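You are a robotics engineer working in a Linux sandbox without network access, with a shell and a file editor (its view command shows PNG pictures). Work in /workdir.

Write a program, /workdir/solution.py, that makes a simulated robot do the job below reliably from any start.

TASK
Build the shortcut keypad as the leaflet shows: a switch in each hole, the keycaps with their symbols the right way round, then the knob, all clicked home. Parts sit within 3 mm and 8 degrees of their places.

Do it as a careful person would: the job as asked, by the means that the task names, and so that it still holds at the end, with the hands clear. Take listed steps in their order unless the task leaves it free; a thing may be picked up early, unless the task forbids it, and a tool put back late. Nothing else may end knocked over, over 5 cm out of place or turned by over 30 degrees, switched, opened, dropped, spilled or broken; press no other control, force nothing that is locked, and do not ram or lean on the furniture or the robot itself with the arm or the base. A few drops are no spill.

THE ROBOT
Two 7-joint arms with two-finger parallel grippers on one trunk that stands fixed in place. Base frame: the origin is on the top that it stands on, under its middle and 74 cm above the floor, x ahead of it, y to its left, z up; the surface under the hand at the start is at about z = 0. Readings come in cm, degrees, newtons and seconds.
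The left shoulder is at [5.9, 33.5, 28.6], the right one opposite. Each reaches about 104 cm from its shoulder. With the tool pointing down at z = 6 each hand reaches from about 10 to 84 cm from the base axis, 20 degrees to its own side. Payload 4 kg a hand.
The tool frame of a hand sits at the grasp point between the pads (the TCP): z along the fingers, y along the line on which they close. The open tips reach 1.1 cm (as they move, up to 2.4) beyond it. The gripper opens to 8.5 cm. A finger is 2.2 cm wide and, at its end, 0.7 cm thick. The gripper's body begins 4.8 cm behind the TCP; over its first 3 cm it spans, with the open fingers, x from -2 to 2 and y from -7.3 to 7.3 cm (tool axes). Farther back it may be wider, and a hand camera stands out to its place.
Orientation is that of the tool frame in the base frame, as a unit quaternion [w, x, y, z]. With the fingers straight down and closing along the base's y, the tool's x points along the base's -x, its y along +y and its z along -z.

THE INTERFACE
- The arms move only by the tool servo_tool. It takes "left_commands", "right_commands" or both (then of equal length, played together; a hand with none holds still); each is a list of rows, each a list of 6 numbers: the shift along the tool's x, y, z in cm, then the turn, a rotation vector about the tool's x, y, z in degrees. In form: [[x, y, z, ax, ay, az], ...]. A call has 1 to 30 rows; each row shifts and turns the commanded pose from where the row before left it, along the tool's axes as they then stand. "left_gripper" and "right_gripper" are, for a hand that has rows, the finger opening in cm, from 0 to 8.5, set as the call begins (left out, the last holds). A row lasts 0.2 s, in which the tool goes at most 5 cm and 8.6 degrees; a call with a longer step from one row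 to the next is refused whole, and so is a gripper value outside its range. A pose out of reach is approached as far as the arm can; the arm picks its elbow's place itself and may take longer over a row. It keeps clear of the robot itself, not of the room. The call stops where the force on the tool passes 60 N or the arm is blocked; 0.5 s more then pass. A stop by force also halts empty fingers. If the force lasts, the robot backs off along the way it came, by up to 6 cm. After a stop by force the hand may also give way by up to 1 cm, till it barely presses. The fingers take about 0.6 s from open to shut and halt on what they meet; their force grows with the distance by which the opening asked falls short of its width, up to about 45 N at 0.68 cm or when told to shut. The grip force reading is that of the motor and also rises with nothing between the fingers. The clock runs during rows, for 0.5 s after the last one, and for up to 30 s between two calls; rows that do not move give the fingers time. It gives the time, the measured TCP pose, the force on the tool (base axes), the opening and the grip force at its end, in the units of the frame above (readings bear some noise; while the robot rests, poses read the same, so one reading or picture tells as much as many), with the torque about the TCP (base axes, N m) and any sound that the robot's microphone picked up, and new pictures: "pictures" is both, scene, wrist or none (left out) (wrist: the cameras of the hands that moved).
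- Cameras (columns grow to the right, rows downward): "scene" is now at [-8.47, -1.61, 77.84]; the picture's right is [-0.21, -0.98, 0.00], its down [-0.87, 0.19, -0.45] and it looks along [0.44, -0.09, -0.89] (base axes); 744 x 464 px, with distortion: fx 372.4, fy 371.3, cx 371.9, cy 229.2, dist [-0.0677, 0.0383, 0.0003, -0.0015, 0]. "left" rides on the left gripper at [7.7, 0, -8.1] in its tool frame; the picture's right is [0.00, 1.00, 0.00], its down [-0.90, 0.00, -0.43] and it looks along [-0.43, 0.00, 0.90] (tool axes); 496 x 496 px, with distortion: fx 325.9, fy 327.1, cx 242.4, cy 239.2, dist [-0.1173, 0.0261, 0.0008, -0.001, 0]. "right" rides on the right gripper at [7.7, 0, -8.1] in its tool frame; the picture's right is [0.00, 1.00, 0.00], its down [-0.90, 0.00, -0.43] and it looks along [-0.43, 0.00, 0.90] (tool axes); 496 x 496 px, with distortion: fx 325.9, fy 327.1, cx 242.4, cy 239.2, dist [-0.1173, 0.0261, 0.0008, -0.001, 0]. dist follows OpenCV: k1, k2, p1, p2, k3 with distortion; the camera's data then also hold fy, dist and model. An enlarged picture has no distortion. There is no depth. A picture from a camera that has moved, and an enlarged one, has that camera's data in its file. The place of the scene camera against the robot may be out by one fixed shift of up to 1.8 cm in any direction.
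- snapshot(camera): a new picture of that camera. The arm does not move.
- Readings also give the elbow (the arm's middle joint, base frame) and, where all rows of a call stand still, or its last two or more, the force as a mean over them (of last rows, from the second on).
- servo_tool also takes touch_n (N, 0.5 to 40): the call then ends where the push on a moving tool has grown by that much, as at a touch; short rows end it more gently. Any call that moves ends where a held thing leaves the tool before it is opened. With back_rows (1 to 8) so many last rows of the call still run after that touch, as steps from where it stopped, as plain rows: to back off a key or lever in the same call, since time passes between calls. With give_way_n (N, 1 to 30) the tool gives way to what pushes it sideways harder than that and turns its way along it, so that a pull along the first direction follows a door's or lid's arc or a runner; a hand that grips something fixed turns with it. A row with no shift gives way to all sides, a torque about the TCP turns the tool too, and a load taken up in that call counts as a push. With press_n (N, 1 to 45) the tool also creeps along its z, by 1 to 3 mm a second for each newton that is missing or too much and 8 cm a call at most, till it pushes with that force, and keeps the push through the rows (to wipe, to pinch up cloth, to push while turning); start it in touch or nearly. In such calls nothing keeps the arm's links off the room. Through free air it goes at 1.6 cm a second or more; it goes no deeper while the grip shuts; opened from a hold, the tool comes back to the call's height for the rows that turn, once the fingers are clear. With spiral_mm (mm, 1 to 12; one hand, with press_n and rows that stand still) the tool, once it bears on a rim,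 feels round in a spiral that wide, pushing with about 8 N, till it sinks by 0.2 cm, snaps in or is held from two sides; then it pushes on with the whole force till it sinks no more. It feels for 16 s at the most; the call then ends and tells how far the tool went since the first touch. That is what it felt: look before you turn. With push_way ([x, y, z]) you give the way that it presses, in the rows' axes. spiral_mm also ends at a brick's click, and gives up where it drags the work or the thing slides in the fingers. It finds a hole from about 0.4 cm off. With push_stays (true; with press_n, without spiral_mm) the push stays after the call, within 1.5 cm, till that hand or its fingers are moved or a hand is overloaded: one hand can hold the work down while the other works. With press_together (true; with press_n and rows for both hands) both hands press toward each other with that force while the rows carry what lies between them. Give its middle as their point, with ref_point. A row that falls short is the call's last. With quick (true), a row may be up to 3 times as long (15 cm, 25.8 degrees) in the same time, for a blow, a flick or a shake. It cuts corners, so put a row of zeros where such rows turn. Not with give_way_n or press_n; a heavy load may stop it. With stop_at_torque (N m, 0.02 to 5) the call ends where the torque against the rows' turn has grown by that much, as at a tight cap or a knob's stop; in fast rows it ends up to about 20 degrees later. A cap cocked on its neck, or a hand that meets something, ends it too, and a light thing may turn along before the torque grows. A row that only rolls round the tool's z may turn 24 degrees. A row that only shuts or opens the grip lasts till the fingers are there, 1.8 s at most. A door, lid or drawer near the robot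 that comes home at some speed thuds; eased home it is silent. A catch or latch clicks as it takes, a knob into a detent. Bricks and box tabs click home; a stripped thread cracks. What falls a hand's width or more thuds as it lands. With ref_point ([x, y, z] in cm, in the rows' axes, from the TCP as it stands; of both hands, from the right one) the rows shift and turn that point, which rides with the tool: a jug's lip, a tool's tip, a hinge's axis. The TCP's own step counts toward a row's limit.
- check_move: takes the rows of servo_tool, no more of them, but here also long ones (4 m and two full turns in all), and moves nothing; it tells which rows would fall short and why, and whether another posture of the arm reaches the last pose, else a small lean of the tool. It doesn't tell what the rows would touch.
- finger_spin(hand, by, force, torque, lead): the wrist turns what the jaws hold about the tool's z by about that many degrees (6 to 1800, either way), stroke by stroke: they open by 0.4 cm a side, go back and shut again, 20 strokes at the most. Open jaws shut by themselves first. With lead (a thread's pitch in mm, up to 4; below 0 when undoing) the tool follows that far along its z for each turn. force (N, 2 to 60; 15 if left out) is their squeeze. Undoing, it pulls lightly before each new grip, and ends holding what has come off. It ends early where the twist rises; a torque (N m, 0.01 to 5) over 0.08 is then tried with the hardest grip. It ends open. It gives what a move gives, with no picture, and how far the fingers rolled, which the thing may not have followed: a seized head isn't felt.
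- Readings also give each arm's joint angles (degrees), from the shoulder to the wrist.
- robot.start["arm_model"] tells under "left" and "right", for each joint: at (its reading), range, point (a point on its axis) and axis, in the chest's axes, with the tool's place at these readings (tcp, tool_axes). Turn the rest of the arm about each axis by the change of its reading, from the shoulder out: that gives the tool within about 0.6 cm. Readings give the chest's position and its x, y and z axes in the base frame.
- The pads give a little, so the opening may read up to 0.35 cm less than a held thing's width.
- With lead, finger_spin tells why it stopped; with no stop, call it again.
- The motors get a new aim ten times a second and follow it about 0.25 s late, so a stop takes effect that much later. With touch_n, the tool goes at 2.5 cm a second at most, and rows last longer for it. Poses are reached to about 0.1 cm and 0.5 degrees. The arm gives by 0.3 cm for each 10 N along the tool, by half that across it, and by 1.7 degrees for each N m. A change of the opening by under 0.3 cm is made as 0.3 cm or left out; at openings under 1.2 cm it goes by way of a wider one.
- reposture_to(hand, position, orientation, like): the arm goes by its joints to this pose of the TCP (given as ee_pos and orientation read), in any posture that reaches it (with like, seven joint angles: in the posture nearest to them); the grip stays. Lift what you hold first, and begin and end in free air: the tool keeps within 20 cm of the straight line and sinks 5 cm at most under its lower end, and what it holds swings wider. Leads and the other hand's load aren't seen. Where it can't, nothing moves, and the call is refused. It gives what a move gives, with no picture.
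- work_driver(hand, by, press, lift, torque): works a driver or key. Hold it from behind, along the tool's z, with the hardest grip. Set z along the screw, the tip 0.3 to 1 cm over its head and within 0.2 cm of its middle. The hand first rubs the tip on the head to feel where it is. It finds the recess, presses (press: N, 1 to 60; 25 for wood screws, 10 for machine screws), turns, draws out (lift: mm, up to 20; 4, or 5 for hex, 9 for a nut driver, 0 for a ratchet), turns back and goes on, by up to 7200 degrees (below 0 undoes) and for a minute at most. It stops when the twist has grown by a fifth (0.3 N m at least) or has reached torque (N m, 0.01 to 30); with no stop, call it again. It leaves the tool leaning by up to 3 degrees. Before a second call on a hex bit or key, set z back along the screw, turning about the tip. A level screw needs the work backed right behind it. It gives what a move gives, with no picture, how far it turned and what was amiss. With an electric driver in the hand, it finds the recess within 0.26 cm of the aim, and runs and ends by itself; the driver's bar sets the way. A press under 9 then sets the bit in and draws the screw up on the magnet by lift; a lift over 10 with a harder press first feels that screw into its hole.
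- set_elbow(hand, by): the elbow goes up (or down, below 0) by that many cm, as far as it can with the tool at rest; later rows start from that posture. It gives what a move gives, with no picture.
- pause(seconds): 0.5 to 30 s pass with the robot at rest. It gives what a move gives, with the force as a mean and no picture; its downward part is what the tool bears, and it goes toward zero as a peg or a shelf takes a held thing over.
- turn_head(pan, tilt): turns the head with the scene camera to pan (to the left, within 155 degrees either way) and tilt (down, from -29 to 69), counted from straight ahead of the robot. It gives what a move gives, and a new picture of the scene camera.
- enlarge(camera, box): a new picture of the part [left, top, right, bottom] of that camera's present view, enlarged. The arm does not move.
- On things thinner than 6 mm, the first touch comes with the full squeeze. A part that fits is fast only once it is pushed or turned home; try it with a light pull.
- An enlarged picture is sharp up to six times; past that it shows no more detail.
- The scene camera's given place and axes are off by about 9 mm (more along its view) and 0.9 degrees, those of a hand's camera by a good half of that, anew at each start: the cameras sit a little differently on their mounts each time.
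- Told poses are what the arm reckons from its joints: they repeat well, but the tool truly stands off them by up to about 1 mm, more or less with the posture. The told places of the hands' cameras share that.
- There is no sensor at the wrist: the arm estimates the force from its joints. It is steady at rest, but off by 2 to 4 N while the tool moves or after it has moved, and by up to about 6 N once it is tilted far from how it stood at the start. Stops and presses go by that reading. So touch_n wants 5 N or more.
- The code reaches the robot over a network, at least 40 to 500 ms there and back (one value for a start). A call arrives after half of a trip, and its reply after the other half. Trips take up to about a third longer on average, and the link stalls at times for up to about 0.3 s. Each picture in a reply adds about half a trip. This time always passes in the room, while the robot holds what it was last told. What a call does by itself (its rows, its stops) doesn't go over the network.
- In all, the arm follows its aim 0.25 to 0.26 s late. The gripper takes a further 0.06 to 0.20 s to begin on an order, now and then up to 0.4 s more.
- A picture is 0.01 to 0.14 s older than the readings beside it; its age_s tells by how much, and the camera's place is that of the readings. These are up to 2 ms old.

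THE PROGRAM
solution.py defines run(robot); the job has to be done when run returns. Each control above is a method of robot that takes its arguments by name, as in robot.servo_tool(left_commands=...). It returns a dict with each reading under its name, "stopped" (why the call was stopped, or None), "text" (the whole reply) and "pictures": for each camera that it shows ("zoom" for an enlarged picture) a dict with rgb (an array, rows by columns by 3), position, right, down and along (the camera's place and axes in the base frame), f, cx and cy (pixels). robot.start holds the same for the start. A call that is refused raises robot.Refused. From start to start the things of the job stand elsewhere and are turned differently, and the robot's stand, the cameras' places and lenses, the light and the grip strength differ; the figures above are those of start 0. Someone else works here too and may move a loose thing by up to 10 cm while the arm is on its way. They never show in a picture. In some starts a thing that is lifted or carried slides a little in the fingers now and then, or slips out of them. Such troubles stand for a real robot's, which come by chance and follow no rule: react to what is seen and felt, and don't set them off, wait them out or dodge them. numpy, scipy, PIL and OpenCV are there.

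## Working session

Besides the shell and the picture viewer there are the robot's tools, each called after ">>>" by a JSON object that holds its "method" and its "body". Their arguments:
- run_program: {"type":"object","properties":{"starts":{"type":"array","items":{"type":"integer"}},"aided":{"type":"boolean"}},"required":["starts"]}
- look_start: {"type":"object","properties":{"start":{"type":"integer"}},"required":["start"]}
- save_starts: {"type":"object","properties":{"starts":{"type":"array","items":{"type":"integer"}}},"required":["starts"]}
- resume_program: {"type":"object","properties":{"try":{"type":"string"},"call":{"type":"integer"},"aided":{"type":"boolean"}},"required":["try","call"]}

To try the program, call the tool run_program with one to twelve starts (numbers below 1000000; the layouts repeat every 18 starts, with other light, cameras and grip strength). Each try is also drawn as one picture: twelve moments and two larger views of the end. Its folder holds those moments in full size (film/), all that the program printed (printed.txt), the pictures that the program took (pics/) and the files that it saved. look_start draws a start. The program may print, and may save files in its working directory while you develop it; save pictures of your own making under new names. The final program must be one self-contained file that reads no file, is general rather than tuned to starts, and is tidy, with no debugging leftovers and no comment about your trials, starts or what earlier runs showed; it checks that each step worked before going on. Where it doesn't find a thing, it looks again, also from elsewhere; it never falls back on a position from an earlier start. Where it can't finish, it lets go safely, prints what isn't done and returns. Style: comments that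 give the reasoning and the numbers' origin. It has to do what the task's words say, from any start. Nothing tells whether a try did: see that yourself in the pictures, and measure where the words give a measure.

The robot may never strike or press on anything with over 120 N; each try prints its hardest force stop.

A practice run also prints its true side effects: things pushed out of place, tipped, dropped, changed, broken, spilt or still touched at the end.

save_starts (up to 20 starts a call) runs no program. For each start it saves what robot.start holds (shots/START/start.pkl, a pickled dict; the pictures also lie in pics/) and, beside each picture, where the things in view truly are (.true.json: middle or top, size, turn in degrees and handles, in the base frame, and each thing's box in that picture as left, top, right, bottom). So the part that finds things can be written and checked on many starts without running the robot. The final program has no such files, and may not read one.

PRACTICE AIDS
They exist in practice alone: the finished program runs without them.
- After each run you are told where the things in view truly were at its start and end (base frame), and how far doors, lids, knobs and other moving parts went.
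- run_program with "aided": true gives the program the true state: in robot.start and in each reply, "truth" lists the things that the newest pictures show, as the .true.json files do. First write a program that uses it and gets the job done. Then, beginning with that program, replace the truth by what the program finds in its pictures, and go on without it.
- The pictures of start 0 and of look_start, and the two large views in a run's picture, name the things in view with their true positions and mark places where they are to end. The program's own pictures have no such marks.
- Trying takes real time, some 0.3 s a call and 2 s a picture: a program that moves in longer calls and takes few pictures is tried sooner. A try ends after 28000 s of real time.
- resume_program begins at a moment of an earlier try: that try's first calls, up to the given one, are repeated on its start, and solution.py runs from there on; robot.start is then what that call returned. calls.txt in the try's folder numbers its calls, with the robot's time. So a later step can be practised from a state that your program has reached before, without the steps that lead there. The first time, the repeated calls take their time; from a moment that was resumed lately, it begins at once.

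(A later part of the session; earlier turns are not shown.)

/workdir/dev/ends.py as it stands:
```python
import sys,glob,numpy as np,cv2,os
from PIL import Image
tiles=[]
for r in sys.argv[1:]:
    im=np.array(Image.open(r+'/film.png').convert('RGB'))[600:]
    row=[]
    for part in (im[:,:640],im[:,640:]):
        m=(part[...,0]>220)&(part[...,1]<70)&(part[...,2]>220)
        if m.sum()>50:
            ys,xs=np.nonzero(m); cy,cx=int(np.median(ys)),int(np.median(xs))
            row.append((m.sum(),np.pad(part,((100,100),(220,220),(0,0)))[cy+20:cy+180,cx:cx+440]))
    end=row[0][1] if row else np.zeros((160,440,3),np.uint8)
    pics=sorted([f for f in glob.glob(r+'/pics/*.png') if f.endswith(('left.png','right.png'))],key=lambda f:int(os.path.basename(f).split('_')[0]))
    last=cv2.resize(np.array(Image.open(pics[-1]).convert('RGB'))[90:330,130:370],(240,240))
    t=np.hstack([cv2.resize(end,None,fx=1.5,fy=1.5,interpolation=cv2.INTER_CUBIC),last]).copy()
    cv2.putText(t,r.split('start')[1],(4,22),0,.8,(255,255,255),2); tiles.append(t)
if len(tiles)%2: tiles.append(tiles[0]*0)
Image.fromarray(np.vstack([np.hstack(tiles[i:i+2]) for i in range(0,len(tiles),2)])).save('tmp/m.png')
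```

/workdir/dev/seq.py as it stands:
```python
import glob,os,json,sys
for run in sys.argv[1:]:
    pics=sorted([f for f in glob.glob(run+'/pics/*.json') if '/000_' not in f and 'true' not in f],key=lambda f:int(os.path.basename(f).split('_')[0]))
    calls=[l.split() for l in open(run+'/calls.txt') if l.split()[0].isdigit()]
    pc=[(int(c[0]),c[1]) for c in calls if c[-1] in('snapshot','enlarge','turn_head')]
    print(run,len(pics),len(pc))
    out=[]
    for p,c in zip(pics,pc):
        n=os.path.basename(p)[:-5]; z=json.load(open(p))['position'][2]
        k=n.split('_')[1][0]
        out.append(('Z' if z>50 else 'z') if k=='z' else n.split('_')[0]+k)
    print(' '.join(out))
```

View /workdir/tmp/m.png

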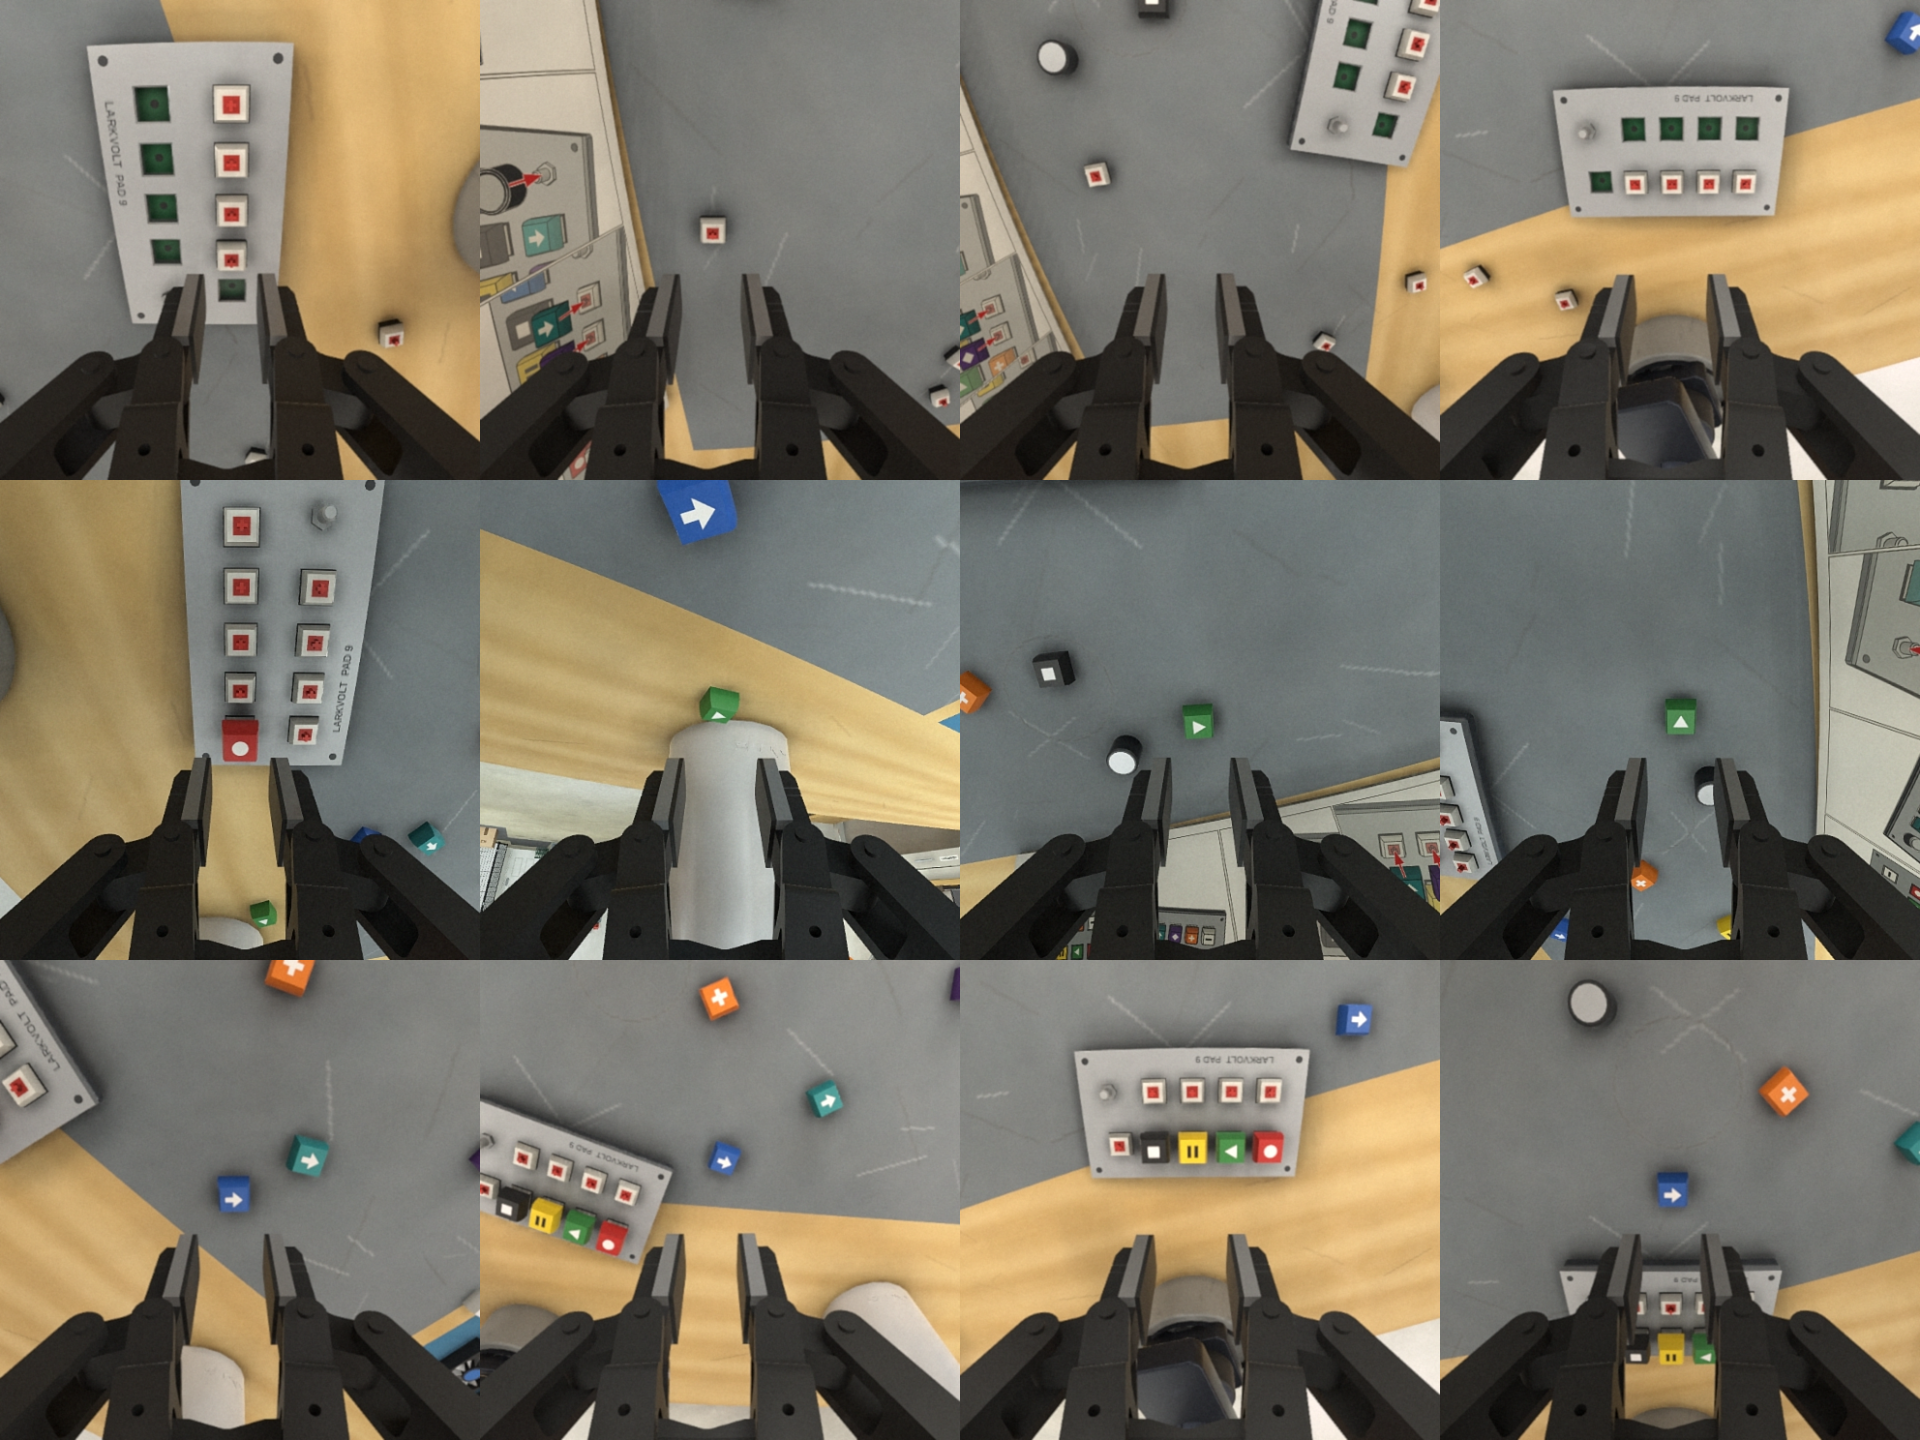

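>>> {"method": "run_program", "body": {"starts": [2017,3009,4002,5013,6004,7014,8018,9011,10010,11002,12015,13003]}}

```text
start 2017: the program ran to its end; ended at 946 s after 739 calls; force stops 0; side effects: none; picture: runs/032_start2017/film.png
truly, at the start (base frame, cm): shortcut keypad middle [43.5, -5.2, 1.5], turned -3.0 degrees; key mechanism middle [43.6, 5.7, 0.8], turned 117.0 degrees; key mechanism middle [44.2, -23.0, 0.8], turned -117.0 degrees; key mechanism middle [38.3, -12.7, 0.8], turned -179.0 degrees; key mechanism middle [53.3, -12.6, 0.8], turned -47.0 degrees; key mechanism middle [17.1, -10.0, 0.8], turned 138.0 degrees; key mechanism middle [26.7, 0.4, 0.8], turned 43.0 degrees; key mechanism middle [15.5, 9.8, 0.8], turned -69.0 degrees; key mechanism middle [14.4, -15.2, 0.8], turned 44.0 degrees; key mechanism middle [38.3, 4.7, 0.8], turned 43.0 degrees; red keycap middle [67.0, -15.2, 0.6], turned -22.0 degrees; green keycap middle [76.7, -6.7, 0.6], turned 82.0 degrees; yellow keycap middle [67.7, 1.9, 0.6], turned -67.0 degrees; black keycap middle [53.8, -7.8, 0.6], turned 65.0 degrees; blue keycap middle [54.6, -2.9, 0.6], turned 77.0 degrees; white keycap middle [72.9, 12.8, 0.6], turned -94.0 degrees
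truly, at the end (base frame, cm): shortcut keypad middle [43.5, -5.1, 1.5], turned -3.0 degrees; key mechanism middle [41.2, -3.3, 1.9], turned 87.0 degrees; key mechanism middle [43.6, -3.4, 1.9], turned -93.0 degrees; key mechanism middle [38.8, -3.2, 1.9], turned 177.0 degrees; key mechanism middle [48.4, -3.7, 1.9], turned -3.0 degrees; key mechanism middle [43.4, -6.8, 1.9], turned 177.0 degrees; key mechanism middle [38.7, -6.6, 1.9], turned 87.0 degrees; key mechanism middle [41.0, -6.7, 1.9], turned -93.0 degrees; key mechanism middle [45.8, -7.0, 1.9], turned 87.0 degrees; red keycap middle [38.8, -3.2, 2.9], turned -2.0 degrees; green keycap middle [41.2, -3.3, 2.9], turned -2.0 degrees; yellow keycap middle [43.6, -3.4, 2.9], turned -3.0 degrees; black keycap middle [46.0, -3.6, 2.9], turned 88.0 degrees; blue keycap middle [48.4, -3.7, 2.9], turned -3.0 degrees; white keycap middle [38.7, -6.6, 2.9], turned 177.0 degrees; orange keycap middle [41.0, -6.7, 2.9], turned -3.0 degrees

start 3009: the program ran to its end; ended at 1017 s after 795 calls; force stops 0; side effects: none; picture: runs/032_start3009/film.png
truly, at the start (base frame, cm): shortcut keypad middle [41.6, -10.8, 1.5], turned 66.0 degrees; key mechanism middle [48.0, 4.9, 0.8], turned -74.0 degrees; key mechanism middle [28.7, 1.6, 0.8], turned -98.0 degrees; key mechanism middle [43.8, 10.3, 0.8], turned -39.0 degrees; key mechanism middle [56.0, -18.2, 0.8], turned 124.0 degrees; key mechanism middle [21.6, -2.3, 0.8], turned -76.0 degrees; key mechanism middle [33.7, 14.3, 0.8], turned -149.0 degrees; key mechanism middle [62.1, 12.1, 0.8], turned 11.0 degrees; key mechanism middle [24.9, 10.6, 0.8], turned -53.0 degrees; key mechanism middle [30.9, -21.6, 0.8], turned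 83.0 degrees; red keycap middle [63.4, -13.0, 0.6], turned -42.0 degrees; green keycap middle [62.7, -19.5, 0.6], turned 85.0 degrees; yellow keycap middle [54.8, -7.3, 0.6], turned 11.0 degrees; black keycap middle [61.5, -3.6, 0.6], turned 8.0 degrees; blue keycap middle [52.2, -12.7, 0.6], turned 158.0 degrees; white keycap middle [78.7, 1.6, 0.6], turned 68.0 degrees
truly, at the end (base frame, cm): shortcut keypad middle [41.6, -10.7, 1.5], turned 66.0 degrees; key mechanism middle [41.0, -7.9, 1.9], turned -24.0 degrees; key mechanism middle [39.1, -12.2, 1.9], turned -114.0 degrees; key mechanism middle [38.1, -14.4, 1.9], turned -24.0 degrees; key mechanism middle [44.1, -9.2, 1.9], turned 156.0 degrees; key mechanism middle [42.0, -5.7, 1.9], turned -24.0 degrees; key mechanism middle [43.1, -11.4, 1.9], turned 156.0 degrees; key mechanism middle [41.2, -15.8, 1.9], turned 66.0 degrees; key mechanism middle [40.0, -10.1, 1.9], turned 66.0 degrees; key mechanism middle [42.2, -13.6, 1.9], turned 66.0 degrees; red keycap middle [38.1, -14.4, 2.9], turned -24.0 degrees; green keycap middle [39.1, -12.2, 2.9], turned 66.0 degrees; yellow keycap middle [40.0, -10.1, 2.9], turned 66.0 degrees; black keycap middle [41.0, -7.9, 2.9], turned -24.0 degrees; blue keycap middle [42.0, -5.7, 2.9], turned 66.0 degrees; white keycap middle [41.2, -15.8, 2.9], turned 66.0 degrees
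The switch needs another go: the part has slipped out of the left hand.

start 4002: the program ran to its end; ended at 1708 s after 1044 calls; force stops 0; side effects: none; picture: runs/032_start4002/film.png
truly, at the start (base frame, cm): shortcut keypad middle [48.0, -5.5, 1.5], turned 0.0 degrees; key mechanism middle [27.2, -3.8, 0.8], turned 139.0 degrees; key mechanism middle [35.3, -10.6, 0.8], turned 94.0 degrees; key mechanism middle [32.8, -23.5, 0.8], turned 177.0 degrees; key mechanism middle [37.7, 6.1, 0.8], turned -53.0 degrees; key mechanism middle [37.0, -7.4, 0.8], turned -89.0 degrees; key mechanism middle [32.1, -6.7, 0.8], turned -36.0 degrees; key mechanism middle [41.6, 2.3, 0.8], turned 81.0 degrees; key mechanism middle [29.6, -17.6, 0.8], turned -126.0 degrees; key mechanism middle [18.1, 1.6, 0.8], turned -20.0 degrees; red keycap middle [75.0, -6.0, 0.6], turned 58.0 degrees; green keycap middle [79.8, -4.4, 0.6], turned -101.0 degrees; yellow keycap middle [74.4, -0.2, 0.6], turned -122.0 degrees; black keycap middle [60.4, -16.0, 0.6], turned 147.0 degrees; blue keycap middle [51.1, 12.4, 0.6], turned -50.0 degrees; white keycap middle [65.5, 7.4, 0.6], turned 170.0 degrees
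truly, at the end (base frame, cm): shortcut keypad middle [50.4, -13.1, 1.5], turned -2.0 degrees; key mechanism middle [45.5, -14.6, 1.9], turned 178.0 degrees; key mechanism middle [50.3, -14.8, 1.9], turned 88.0 degrees; key mechanism middle [45.6, -11.2, 1.9], turned 178.0 degrees; key mechanism middle [55.2, -11.5, 1.9], turned -92.0 degrees; key mechanism middle [47.9, -14.7, 1.9], turned -92.0 degrees; key mechanism middle [50.4, -11.4, 1.9], turned -2.0 degrees; key mechanism middle [48.0, -11.3, 1.9], turned 88.0 degrees; key mechanism middle [52.7, -14.9, 1.9], turned -92.0 degrees; key mechanism middle [52.8, -11.5, 1.9], turned -2.0 degrees; red keycap middle [45.6, -11.2, 2.9], turned 88.0 degrees; green keycap middle [48.0, -11.3, 2.9], turned -2.0 degrees; yellow keycap middle [50.4, -11.4, 2.9], turned 178.0 degrees; black keycap middle [52.8, -11.5, 2.9], turned 178.0 degrees; blue keycap middle [55.2, -11.5, 2.9], turned -2.0 degrees; white keycap middle [45.5, -14.6, 2.9], turned 178.0 degrees
The switch needs another go: the part has slipped out of the right hand.
The switch needs another go: the part has slipped out of the right hand.
The switch needs another go: the part has slipped out of the right hand.
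The switch needs another go: the fingers did not get the switch.

start 5013: the program ran to its end; ended at 1142 s after 730 calls; force stops 0; side effects: none; picture: runs/032_start5013/film.png
truly, at the start (base frame, cm): shortcut keypad middle [21.6, -4.3, 1.5], turned -47.0 degrees; key mechanism middle [35.0, -6.3, 0.8], turned 102.0 degrees; key mechanism middle [42.3, 3.2, 0.8], turned 157.0 degrees; key mechanism middle [36.6, -10.0, 0.8], turned -172.0 degrees; key mechanism middle [21.9, 25.4, 0.8], turned -48.0 degrees; key mechanism middle [36.3, 10.8, 0.8], turned -74.0 degrees; key mechanism middle [8.7, 6.1, 0.8], turned 172.0 degrees; key mechanism middle [33.0, 4.0, 0.8], turned 96.0 degrees; key mechanism middle [38.0, 0.0, 0.8], turned -142.0 degrees; key mechanism middle [23.5, 11.1, 0.8], turned 165.0 degrees; red keycap middle [17.4, -26.8, 0.6], turned 49.0 degrees; green keycap middle [30.4, -30.5, 0.6], turned 60.0 degrees; yellow keycap middle [41.4, -14.7, 0.6], turned -173.0 degrees; black keycap middle [17.1, -20.4, 0.6], turned -29.0 degrees; blue keycap middle [15.8, -15.5, 0.6], turned -97.0 degrees; white keycap middle [45.4, -28.1, 0.6], turned -37.0 degrees
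truly, at the end (base frame, cm): shortcut keypad middle [22.2, -3.7, 1.5], turned -48.0 degrees; key mechanism middle [22.5, -6.6, 1.9], turned 132.0 degrees; key mechanism middle [26.7, -6.1, 1.9], turned 132.0 degrees; key mechanism middle [17.7, -1.3, 1.9], turned 132.0 degrees; red keycap middle [20.2, 1.0, 2.9], turned 42.0 degrees; green keycap middle [21.8, -0.8, 2.9], turned -48.0 degrees; yellow keycap middle [23.4, -2.6, 2.9], turned 132.0 degrees; black keycap middle [25.1, -4.4, 2.9], turned -48.0 degrees; blue keycap middle [26.7, -6.1, 2.9], turned -48.0 degrees; white keycap middle [17.7, -1.3, 2.9], turned -48.0 degrees; orange keycap middle [19.3, -3.1, 2.9], turned 42.0 degrees; purple keycap middle [20.9, -4.9, 2.9], turned -48.0 degrees; teal keycap middle [22.5, -6.6, 2.9], turned -48.0 degrees; volume knob middle [24.5, -8.8, 2.8], turned -36.0 degrees; knurled thumb nut middle [32.5, -47.8, 1.2], turned -90.0 degrees; knurled thumb nut middle [32.5, -53.0, 1.2], turned -90.0 degrees

start 6004: the program ran to its end; ended at 983 s after 758 calls; force stops 0; side effects: none; picture: runs/032_start6004/film.png
truly, at the start (base frame, cm): shortcut keypad middle [47.5, -12.5, 1.5], turned 75.0 degrees; key mechanism middle [56.5, -17.2, 0.8], turned -67.0 degrees; key mechanism middle [56.3, -2.3, 0.8], turned 38.0 degrees; key mechanism middle [26.4, -6.2, 0.8], turned -122.0 degrees; key mechanism middle [42.2, 1.2, 0.8], turned 2.0 degrees; key mechanism middle [37.3, -19.5, 0.8], turned 42.0 degrees; key mechanism middle [44.2, 9.8, 0.8], turned 87.0 degrees; key mechanism middle [34.9, 1.8, 0.8], turned 72.0 degrees; key mechanism middle [23.8, -18.2, 0.8], turned -148.0 degrees; key mechanism middle [31.0, 5.3, 0.8],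 turned -65.0 degrees; red keycap middle [65.0, -11.3, 0.6], turned 31.0 degrees; green keycap middle [65.1, -15.4, 0.6], turned -135.0 degrees; yellow keycap middle [64.1, 8.8, 0.6], turned -81.0 degrees; black keycap middle [61.1, 4.6, 0.6], turned 142.0 degrees; blue keycap middle [61.7, -6.9, 0.6], turned -3.0 degrees; white keycap middle [71.8, 1.8, 0.6], turned -85.0 degrees
truly, at the end (base frame, cm): shortcut keypad middle [47.6, -12.5, 1.5], turned 75.0 degrees; key mechanism middle [48.0, -17.5, 1.9], turned -105.0 degrees; key mechanism middle [47.2, -7.4, 1.9], turned 75.0 degrees; key mechanism middle [44.7, -16.7, 1.9], turned 75.0 degrees; key mechanism middle [49.2, -12.9, 1.9], turned 75.0 degrees; key mechanism middle [45.3, -14.3, 1.9], turned 75.0 degrees; key mechanism middle [49.8, -10.6, 1.9], turned -105.0 degrees; key mechanism middle [48.6, -15.2, 1.9], turned -15.0 degrees; red keycap middle [44.7, -16.7, 2.9], turned -15.0 degrees; green keycap middle [45.3, -14.3, 2.9], turned 75.0 degrees; yellow keycap middle [45.9, -12.0, 2.9], turned -105.0 degrees; black keycap middle [46.6, -9.7, 2.9], turned 166.0 degrees; blue keycap middle [47.2, -7.4, 2.9], turned 75.0 degrees; white keycap middle [48.0, -17.5, 2.9], turned -105.0 degrees; orange keycap middle [48.6, -15.2, 2.9], turned 75.0 degrees; purple keycap middle [49.2, -12.9, 2.9], turned -15.0 degrees

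start 7014: the program ran to its end; ended at 1338 s after 914 calls; force stops 0; side effects: none; picture: runs/032_start7014/film.png
truly, at the start (base frame, cm): shortcut keypad middle [44.1, -6.8, 1.5], turned -87.0 degrees; key mechanism middle [25.6, -15.2, 0.8], turned 150.0 degrees; key mechanism middle [29.4, 1.8, 0.8], turned 46.0 degrees; key mechanism middle [36.1, -25.8, 0.8], turned 5.0 degrees; key mechanism middle [34.3, -8.0, 0.8], turned -154.0 degrees; key mechanism middle [40.7, 11.8, 0.8], turned -34.0 degrees; key mechanism middle [39.0, 7.1, 0.8], turned 168.0 degrees; key mechanism middle [55.8, -12.7, 0.8], turned -61.0 degrees; key mechanism middle [22.7, -9.5, 0.8], turned 84.0 degrees; key mechanism middle [19.3, 9.6, 0.8], turned -153.0 degrees; red keycap middle [66.9, 8.2, 0.6], turned -107.0 degrees; green keycap middle [72.5, -16.4, 0.6], turned -83.0 degrees; yellow keycap middle [52.4, 3.0, 0.6], turned -110.0 degrees; black keycap middle [55.3, -0.9, 0.6], turned 93.0 degrees; blue keycap middle [61.2, -3.0, 0.6], turned 31.0 degrees; white keycap middle [68.9, -9.2, 0.6], turned -82.0 degrees
truly, at the end (base frame, cm): shortcut keypad middle [44.2, -6.9, 1.5], turned -88.0 degrees; key mechanism middle [42.4, -4.5, 1.9], turned -178.0 degrees; key mechanism middle [46.1, -11.6, 1.9], turned -88.0 degrees; key mechanism middle [45.7, -2.0, 1.9], turned 2.0 degrees; key mechanism middle [45.8, -4.4, 1.9], turned -178.0 degrees; key mechanism middle [42.3, -2.1, 1.9], turned -88.0 degrees; key mechanism middle [46.0, -9.2, 1.9], turned 92.0 degrees; key mechanism middle [45.9, -6.8, 1.9], turned -178.0 degrees; red keycap middle [45.7, -2.0, 2.9], turned -88.0 degrees; green keycap middle [45.8, -4.4, 2.9], turned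 -88.0 degrees; yellow keycap middle [45.9, -6.8, 2.9], turned -88.0 degrees; black keycap middle [46.0, -9.2, 2.9], turned 92.0 degrees; blue keycap middle [46.1, -11.6, 2.9], turned -87.0 degrees; white keycap middle [42.3, -2.1, 2.9], turned -88.0 degrees; orange keycap middle [42.4, -4.5, 2.9], turned 92.0 degrees; purple keycap middle [42.5, -6.9, 2.9], turned 2.0 degrees
The switch needs another go: the part has slipped out of the right hand.
The switch needs another go: the part has slipped out of the right hand.

start 8018: the program ran to its end; ended at 1366 s after 3445 calls; force stops 0; side effects: none; picture: runs/032_start8018/film.png
truly, at the start (base frame, cm): shortcut keypad middle [18.4, -5.8, 1.5], turned 73.0 degrees; key mechanism middle [13.9, 13.1, 0.8], turned 97.0 degrees; key mechanism middle [32.1, 7.1, 0.8], turned -85.0 degrees; key mechanism middle [23.5, 10.2, 0.8], turned -80.0 degrees; key mechanism middle [36.8, 21.5, 0.8], turned 104.0 degrees; key mechanism middle [21.9, 18.3, 0.8], turned 52.0 degrees; key mechanism middle [22.3, 23.0, 0.8], turned 108.0 degrees; key mechanism middle [40.7, 4.9, 0.8], turned 84.0 degrees; key mechanism middle [9.4, 6.6, 0.8], turned -95.0 degrees; key mechanism middle [32.6, 12.0, 0.8], turned -151.0 degrees; red keycap middle [28.3, -36.4, 0.6], turned -169.0 degrees; green keycap middle [11.9, -28.7, 0.6], turned -82.0 degrees; yellow keycap middle [37.0, -25.1, 0.6], turned -156.0 degrees; black keycap middle [31.4, -10.1, 0.6], turned -102.0 degrees; blue keycap middle [21.4, -22.4, 0.6], turned -133.0 degrees; white keycap middle [28.6, -42.3, 0.6], turned -73.0 degrees
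truly, at the end (base frame, cm): shortcut keypad middle [18.3, -5.8, 1.5], turned 72.0 degrees; key mechanism middle [19.9, -6.3, 1.9], turned 72.0 degrees; key mechanism middle [16.0, -7.5, 1.9], turned -108.0 degrees; key mechanism middle [16.7, -5.3, 1.9], turned -108.0 degrees; key mechanism middle [15.2, -9.8, 1.9], turned 72.0 degrees; key mechanism middle [18.4, -10.9, 1.9], turned 72.0 degrees; key mechanism middle [19.2, -8.6, 1.9], turned 72.0 degrees; key mechanism middle [18.2, -0.7, 1.9], turned 72.0 degrees; key mechanism middle [20.7, -4.0, 1.9], turned -108.0 degrees; key mechanism middle [17.4, -3.0, 1.9], turned -108.0 degrees; red keycap middle [15.2, -9.8, 2.9], turned 162.0 degrees; green keycap middle [16.0, -7.5, 2.9], turned 72.0 degrees; yellow keycap middle [16.7, -5.3, 2.9], turned -108.0 degrees; black keycap middle [17.4, -3.0, 2.9], turned -108.0 degrees; blue keycap middle [18.2, -0.7, 2.9], turned 72.0 degrees; white keycap middle [18.4, -10.9, 2.9], turned -108.0 degrees
The green keycap needs another go: the green keycap does not lie as expected.
The green keycap needs another go: the green keycap does not lie as expected.
The green keycap needs another go: the green keycap does not lie as expected.
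The green keycap needs another go: the green keycap does not lie as expected.

start 9011: the program ran to its end; ended at 1025 s after 945 calls; force stops 0; side effects: none; picture: runs/032_start9011/film.png
truly, at the start (base frame, cm): shortcut keypad middle [20.1, 0.2, 1.5], turned 178.0 degrees; key mechanism middle [15.2, -18.5, 0.8], turned -106.0 degrees; key mechanism middle [3.6, 25.4, 0.8], turned -87.0 degrees; key mechanism middle [29.0, 8.2, 0.8], turned -104.0 degrees; key mechanism middle [26.7, 18.5, 0.8], turned -6.0 degrees; key mechanism middle [21.9, 18.0, 0.8], turned -42.0 degrees; key mechanism middle [14.8, 24.1, 0.8], turned -24.0 degrees; key mechanism middle [42.1, 23.1, 0.8], turned -102.0 degrees; key mechanism middle [38.2, 16.5, 0.8], turned 175.0 degrees; key mechanism middle [28.3, 13.8, 0.8], turned 77.0 degrees; red keycap middle [15.6, -27.5, 0.6], turned -89.0 degrees; green keycap middle [21.9, -23.7, 0.6], turned -7.0 degrees; yellow keycap middle [42.5, -17.7, 0.6], turned -49.0 degrees; black keycap middle [23.9, -9.6, 0.6], turned -82.0 degrees; blue keycap middle [32.2, -11.9, 0.6], turned 15.0 degrees; white keycap middle [45.1, -23.8, 0.6], turned 120.0 degrees
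truly, at the end (base frame, cm): shortcut keypad middle [20.4, 0.5, 1.5], turned 176.0 degrees; key mechanism middle [15.6, -0.9, 1.9], turned -94.0 degrees; key mechanism middle [18.2, 2.4, 1.9], turned -94.0 degrees; key mechanism middle [20.3, -1.2, 1.9], turned -94.0 degrees; key mechanism middle [17.9, -1.0, 1.9], turned -3.0 degrees; key mechanism middle [22.9, 2.1, 1.9], turned -4.0 degrees; key mechanism middle [20.6, 2.2, 1.9], turned -4.0 degrees; key mechanism middle [25.3, 1.9, 1.9], turned 177.0 degrees; key mechanism middle [25.1, -1.5, 1.9], turned 177.0 degrees; key mechanism middle [22.7, -1.3, 1.9], turned 86.0 degrees; red keycap middle [25.1, -1.5, 2.9], turned -93.0 degrees; green keycap middle [22.7, -1.3, 2.9], turned 176.0 degrees; yellow keycap middle [20.3, -1.2, 2.9], turned -4.0 degrees; black keycap middle [17.9, -1.0, 2.9], turned -94.0 degrees; blue keycap middle [15.6, -0.9, 2.9], turned 176.0 degrees; white keycap middle [25.3, 1.9, 2.9], turned 176.0 degrees
The switch needs another go: the fingers did not get the switch.

start 10010: the program ran to its end; ended at 1062 s after 786 calls; force stops 0; side effects: none; picture: runs/032_start10010/film.png
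truly, at the start (base frame, cm): shortcut keypad middle [50.1, -8.1, 1.5], turned 6.0 degrees; key mechanism middle [32.8, -7.4, 0.8], turned 4.0 degrees; key mechanism middle [39.1, -13.8, 0.8], turned 157.0 degrees; key mechanism middle [20.8, -16.3, 0.8], turned -81.0 degrees; key mechanism middle [47.4, 3.9, 0.8], turned 176.0 degrees; key mechanism middle [42.9, 7.3, 0.8], turned -92.0 degrees; key mechanism middle [28.3, -10.8, 0.8], turned -165.0 degrees; key mechanism middle [54.7, 0.8, 0.8], turned -40.0 degrees; key mechanism middle [29.5, -0.7, 0.8], turned -142.0 degrees; key mechanism middle [27.9, -5.3, 0.8], turned 87.0 degrees; red keycap middle [63.3, 3.0, 0.6], turned -59.0 degrees; green keycap middle [76.6, -16.4, 0.6], turned 167.0 degrees; yellow keycap middle [68.5, -0.9, 0.6], turned -17.0 degrees; black keycap middle [50.3, -29.0, 0.6], turned 151.0 degrees; blue keycap middle [61.6, -18.5, 0.6], turned -51.0 degrees; white keycap middle [75.3, -9.1, 0.6], turned -64.0 degrees
truly, at the end (base frame, cm): shortcut keypad middle [50.2, -8.1, 1.5], turned 5.0 degrees; key mechanism middle [45.3, -6.8, 1.9], turned 5.0 degrees; key mechanism middle [54.8, -5.9, 1.9], turned -175.0 degrees; key mechanism middle [52.8, -9.5, 1.9], turned -85.0 degrees; key mechanism middle [47.7, -6.6, 1.9], turned -175.0 degrees; key mechanism middle [50.4, -9.8, 1.9], turned -84.0 degrees; key mechanism middle [52.4, -6.1, 1.9], turned -175.0 degrees; key mechanism middle [45.6, -10.2, 1.9], turned -85.0 degrees; key mechanism middle [48.0, -10.0, 1.9], turned -175.0 degrees; key mechanism middle [50.0, -6.4, 1.9], turned 96.0 degrees; red keycap middle [45.3, -6.8, 2.9], turned -85.0 degrees; green keycap middle [47.7, -6.6, 2.9], turned 5.0 degrees; yellow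 keycap middle [50.0, -6.4, 2.9], turned 6.0 degrees; black keycap middle [52.4, -6.1, 2.9], turned -174.0 degrees; blue keycap middle [54.8, -5.9, 2.9], turned 5.0 degrees; white keycap middle [45.6, -10.2, 2.9], turned 6.0 degrees

start 11002: the program ran to its end; ended at 976 s after 746 calls; force stops 0; side effects: none; picture: runs/032_start11002/film.png
truly, at the start (base frame, cm): shortcut keypad middle [29.3, -8.8, 1.5], turned 25.0 degrees; key mechanism middle [13.9, -5.2, 0.8], turned 157.0 degrees; key mechanism middle [16.1, -9.5, 0.8], turned -69.0 degrees; key mechanism middle [39.2, 1.8, 0.8], turned -44.0 degrees; key mechanism middle [27.7, 3.2, 0.8], turned -152.0 degrees; key mechanism middle [15.1, -17.5, 0.8], turned 38.0 degrees; key mechanism middle [8.9, -4.1, 0.8], turned 117.0 degrees; key mechanism middle [6.3, -20.7, 0.8], turned 93.0 degrees; key mechanism middle [28.3, 8.1, 0.8], turned 33.0 degrees; key mechanism middle [34.6, -21.5, 0.8], turned -129.0 degrees; red keycap middle [61.5, -12.1, 0.6], turned 27.0 degrees; green keycap middle [54.3, -28.9, 0.6], turned 153.0 degrees; yellow keycap middle [40.9, -9.8, 0.6], turned 145.0 degrees; black keycap middle [46.5, -24.5, 0.6], turned -73.0 degrees; blue keycap middle [44.1, -3.6, 0.6], turned 13.0 degrees; white keycap middle [55.5, -2.2, 0.6], turned 134.0 degrees
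truly, at the end (base frame, cm): shortcut keypad middle [29.4, -8.7, 1.5], turned 25.0 degrees; key mechanism middle [27.9, -11.3, 1.9], turned -155.0 degrees; key mechanism middle [30.8, -6.2, 1.9], turned -65.0 degrees; key mechanism middle [28.7, -7.2, 1.9], turned -65.0 degrees; key mechanism middle [24.3, -9.2, 1.9], turned -155.0 degrees; key mechanism middle [25.7, -12.3, 1.9], turned 25.0 degrees; key mechanism middle [30.1, -10.3, 1.9], turned 115.0 degrees; key mechanism middle [32.3, -9.2, 1.9], turned 115.0 degrees; key mechanism middle [33.0, -5.1, 1.9], turned 25.0 degrees; key mechanism middle [26.5, -8.2, 1.9], turned -155.0 degrees; red keycap middle [24.3, -9.2, 2.9], turned 25.0 degrees; green keycap middle [26.5, -8.2, 2.9], turned 25.0 degrees; yellow keycap middle [28.7, -7.2, 2.9], turned -155.0 degrees; black keycap middle [30.8, -6.2, 2.9], turned -65.0 degrees; blue keycap middle [33.0, -5.1, 2.9], turned 25.0 degrees; white keycap middle [25.7, -12.3, 2.9], turned -155.0 degrees
The switch needs another go: the fingers did not get the switch.

start 12015: the program ran to its end; ended at 1347 s after 1041 calls; force stops 0; side effects: none; picture: runs/032_start12015/film.png
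truly, at the start (base frame, cm): shortcut keypad middle [21.6, -4.3, 1.5], turned -47.0 degrees; key mechanism middle [35.0, -6.3, 0.8], turned 102.0 degrees; key mechanism middle [42.3, 3.2, 0.8], turned 157.0 degrees; key mechanism middle [36.6, -10.0, 0.8], turned -172.0 degrees; key mechanism middle [21.9, 25.4, 0.8], turned -48.0 degrees; key mechanism middle [36.3, 10.8, 0.8], turned -74.0 degrees; key mechanism middle [8.7, 6.1, 0.8], turned 172.0 degrees; key mechanism middle [33.0, 4.0, 0.8], turned 96.0 degrees; key mechanism middle [38.0, 0.0, 0.8], turned -142.0 degrees; key mechanism middle [23.5, 11.1, 0.8], turned 165.0 degrees; red keycap middle [17.4, -26.8, 0.6], turned 49.0 degrees; green keycap middle [30.4, -30.5, 0.6], turned 60.0 degrees; yellow keycap middle [41.4, -14.7, 0.6], turned -173.0 degrees; black keycap middle [17.1, -20.4, 0.6], turned -29.0 degrees; blue keycap middle [15.8, -15.5, 0.6], turned -97.0 degrees; white keycap middle [45.4, -28.1, 0.6], turned -37.0 degrees
truly, at the end (base frame, cm): shortcut keypad middle [21.7, -4.3, 1.5], turned -47.0 degrees; key mechanism middle [22.1, -7.2, 1.9], turned -137.0 degrees; key mechanism middle [26.2, -6.6, 1.9], turned -47.0 degrees; key mechanism middle [17.2, -1.9, 1.9], turned 43.0 degrees; red keycap middle [19.6, 0.4, 2.9], turned 42.0 degrees; green keycap middle [21.3, -1.4, 2.9], turned -47.0 degrees; yellow keycap middle [22.9, -3.1, 2.9], turned -47.0 degrees; black keycap middle [24.5, -4.9, 2.9], turned -47.0 degrees; blue keycap middle [26.2, -6.6, 2.9], turned -47.0 degrees; white keycap middle [17.2, -1.9, 2.9], turned -47.0 degrees; orange keycap middle [18.8, -3.7, 2.9], turned 43.0 degrees; purple keycap middle [20.4, -5.4, 2.9], turned -47.0 degrees; teal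 keycap middle [22.1, -7.2, 2.9], turned -47.0 degrees; volume knob middle [24.0, -9.3, 2.8], turned -35.0 degrees; knurled thumb nut middle [32.5, -47.8, 1.2], turned -90.0 degrees; knurled thumb nut middle [32.5, -53.0, 1.2], turned -90.0 degrees
The switch needs another go: the part has slipped out of the right hand.
The switch needs another go: the switch does not lie as expected.
The switch needs another go: the switch is not to be found.
The yellow keycap needs another go: the yellow keycap does not lie as expected.

start 13003: the program ran to its end; ended at 1123 s after 764 calls; force stops 0; side effects: none; picture: runs/032_start13003/film.png
truly, at the start (base frame, cm): shortcut keypad middle [34.2, -17.3, 1.5], turned -97.0 degrees; key mechanism middle [47.5, 1.4, 0.8], turned 100.0 degrees; key mechanism middle [22.4, -9.2, 0.8], turned 119.0 degrees; key mechanism middle [36.2, -5.5, 0.8], turned 172.0 degrees; key mechanism middle [27.3, -29.7, 0.8], turned -90.0 degrees; key mechanism middle [15.5, -8.4, 0.8], turned -90.0 degrees; key mechanism middle [22.2, -1.6, 0.8], turned 3.0 degrees; key mechanism middle [7.8, 8.3, 0.8], turned -26.0 degrees; key mechanism middle [34.1, -2.1, 0.8], turned 169.0 degrees; key mechanism middle [26.8, 6.0, 0.8], turned -42.0 degrees; red keycap middle [70.9, -10.7, 0.6], turned 169.0 degrees; green keycap middle [59.1, -24.6, 0.6], turned 179.0 degrees; yellow keycap middle [59.4, -0.4, 0.6], turned 114.0 degrees; black keycap middle [41.4, -4.2, 0.6], turned -40.0 degrees; blue keycap middle [41.9, -8.1, 0.6], turned 3.0 degrees; white keycap middle [61.9, -8.0, 0.6], turned -48.0 degrees
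truly, at the end (base frame, cm): shortcut keypad middle [33.0, -17.3, 1.5], turned -96.0 degrees; key mechanism middle [34.6, -17.5, 1.9], turned 84.0 degrees; key mechanism middle [34.4, -19.9, 1.9], turned 84.0 degrees; key mechanism middle [35.2, -12.7, 1.9], turned 174.0 degrees; key mechanism middle [34.1, -22.2, 1.9], turned -6.0 degrees; key mechanism middle [31.0, -19.5, 1.9], turned -7.0 degrees; key mechanism middle [34.9, -15.1, 1.9], turned 174.0 degrees; red keycap middle [35.2, -12.7, 2.9], turned 174.0 degrees; green keycap middle [34.9, -15.1, 2.9], turned -96.0 degrees; yellow keycap middle [34.6, -17.5, 2.9], turned 84.0 degrees; black keycap middle [34.4, -19.9, 2.9], turned -96.0 degrees; blue keycap middle [34.1, -22.2, 2.9], turned -96.0 degrees; white keycap middle [31.8, -12.3, 2.9], turned -96.0 degrees; orange keycap middle [31.5, -14.7, 2.9], turned 83.0 degrees; purple keycap middle [31.3, -17.1, 2.9], turned -6.0 degrees; teal keycap middle [31.0, -19.5, 2.9], turned -96.0 degrees
The switch needs another go: the fingers did not get the switch.
```

```bash
cd /workdir && python dev/ends.py runs/032_* && python dev/seq.py runs/032_start{4002,8018,12015,13003,9011,11002}
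```

```text
runs/032_start4002 166 166
013s 021l 027s 032l 041l 048l 052l 059l 064l 069l 078l 086r 096r 103r 108r 113r 118r 122s 123s 130l 136s 140l 149l 155l 159l 165l 169l 177r 186r 191r 195r 201r 205r 208s Z 210s Z Z Z Z Z Z Z Z Z 225r z 239r 247r 258r z 272r 280r 290r z 304r 312r 322r z 336r 341r 343r 354r z 368r 378r 389r z 402r 411r 421r 435r 440r 447r 452r 458r 464r z 477r 488r 498r z 511r 520r 528s Z Z Z Z Z Z Z Z Z 543r 565r 573r 580r 585r 601r 606r 612r 617r 624r 630r 654r 660r z 673r 680r 692r 710r 716r z 730r 737r 748r 768r 774r z 787r 799r 811r 828r 833r z 846r 854r 864r z 877r 884r 894r z 908r 920r 933l z 946l 959l 969l z 982l 989l 1001l z 1015l 1022l 1031s Z Z Z Z Z Z Z Z Z 1045r z 1058r 1065r 1075r z 1088r 1096r
runs/032_start8018 142 142
013s 020l 025s 031l 040l 046l 051l 057l 061l 071r 081r 088r 093r 099r 104r 107s Z 109s Z Z Z Z Z Z Z Z Z 126l z 140l 154l 165l z 179l 193l 204l z 218l 225l 236l z 250l 258l 268l z 282l 291l 305r z 319r 326r 337r z 351r 360r 370r z 384r 396r 407r z 420r 428r 438r 456r 462r z 476r 488r 910r 912r 916r 1328r 1330r 1334r 1742r 1744r 1749r 2160r 2162r 2166r 2741l 2743l 3131l 3137l z 3151l 3163l 3172s Z Z Z Z Z Z Z Z Z 3186r z 3199r 3208r 3218r z 3232r 3239r 3253l z 3269l 3279l 3290l 3307l 3313l z 3326l 3338l 3348l z 3361l 3374l 3383s Z Z Z Z Z Z Z Z Z 3397r z 3410r 3422r 3435l z 3449l 3460l 3470l z 3483l 3495l
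runs/032_start12015 197 197
011s 016l 020s 025l 034l 040l 045l 051l 056l 066r 075r 082r 087r 093r 098r 101s Z 103s Z Z Z Z Z Z Z Z Z 119r z 133r 142r 153r z 167r 181r 192r z 206r 219r 230r z 244r 257r 268r 282r 284r 302r 307r z 321r 329r 339r z 353r 360r 372r z 386r 398r 409r 411r z 424r 433r 442s Z Z Z Z Z Z Z Z Z 457l 461l 466s Z Z Z Z Z Z Z Z Z 476s Z Z Z Z Z Z Z Z Z 486s Z Z Z Z Z Z Z Z Z 499r 503r 507r 511r 518l 525r 533l 537l 544r 555l 561r 569r 581l 590l 600r 611l 619l 623l 628l 636l 643l 649l 653s Z Z Z Z Z Z Z Z Z 667r 692r 697r z 710r 717r 731l z 744l 756l 769l z 783l 794l 805l 807l 811l 818l z 832l 840l 850l z 863l 871l 879s Z Z Z Z Z Z Z Z Z 894l z 907l 914l 929r z 942r 954r 965r z 979r 986r 997r z 1010r 1017r 1029r z 1042r 1050r 1062r z 1076r 1089r
runs/032_start13003 117 117
012s 020l 027s 032l 041l 048l 052l 059l 063l 076r 085r 091r 096r 102r 106r 110s Z 112s Z Z Z Z Z Z Z Z Z 129r z 144r 154r 160r 172r z 186r 199r 210r 222r 227r z 241r 254r 265r z 279r 292r 303r z 316r 329r 340r z 353r 361r 371r z 385r 394r 408l z 422l 434l 445l z 458l 467l 477l 486r z 499r 508r 519r z 534r 541r 551r z 565r 573r 583r z 598r 605r 614s Z Z Z Z Z Z Z Z Z 628r z 642r 650r 660r z 673r 680r 691r z 704r 713r 724r z 737r 745r 755r z 771r 778r 788r z 802r 809r
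runs/032_start9011 107 107
011s 016l 020s 024l 034l 040l 045l 051l 055l 067r 076r 082r 087r 093r 097r 102s Z 104s Z Z Z Z Z Z Z Z Z 120l z 134l 148l 159l 170l 176l z 190l 198l 209l z 223l 235l 245l z 259l 268l 279l z 293l 300l 312l z 327l 335l 348r z 362r 370r 381r z 394r 403r 505r 614r 627r z 641r 650r 663l z 676l 683l 694l z 711l 719l 730l z 743l 751l 761l z 774l 783l 793l z 808l 821l 832l z 846l 853l 864l z 877l 885l 896l z 909l 922l 933l z 947l 956l 967l z 980l 987l
runs/032_start11002 107 107
013s 021l 027s 032l 041l 047l 052l 058l 063l 075r 085r 092r 097r 103r 107r 111s Z 113s Z Z Z Z Z Z Z Z Z 131l z 145l 155l 166l 177l 183l z 197l 205l 215l z 230l 237l 248l z 262l 270l 280l z 294l 307l 317l z 331l 339l 349l z 363l 376l 386l z 400l 408l 419l z 432l 440l 450l 469l 475l z 489l 497l 516r z 531r 539r 549r z 563r 571r 581r z 595r 602r 612r z 626r 634r 646r z 661r 668r 678r z 692r 699r 709r z 722r 730r 740r z 753r 760r 771r z 784r 792r
```

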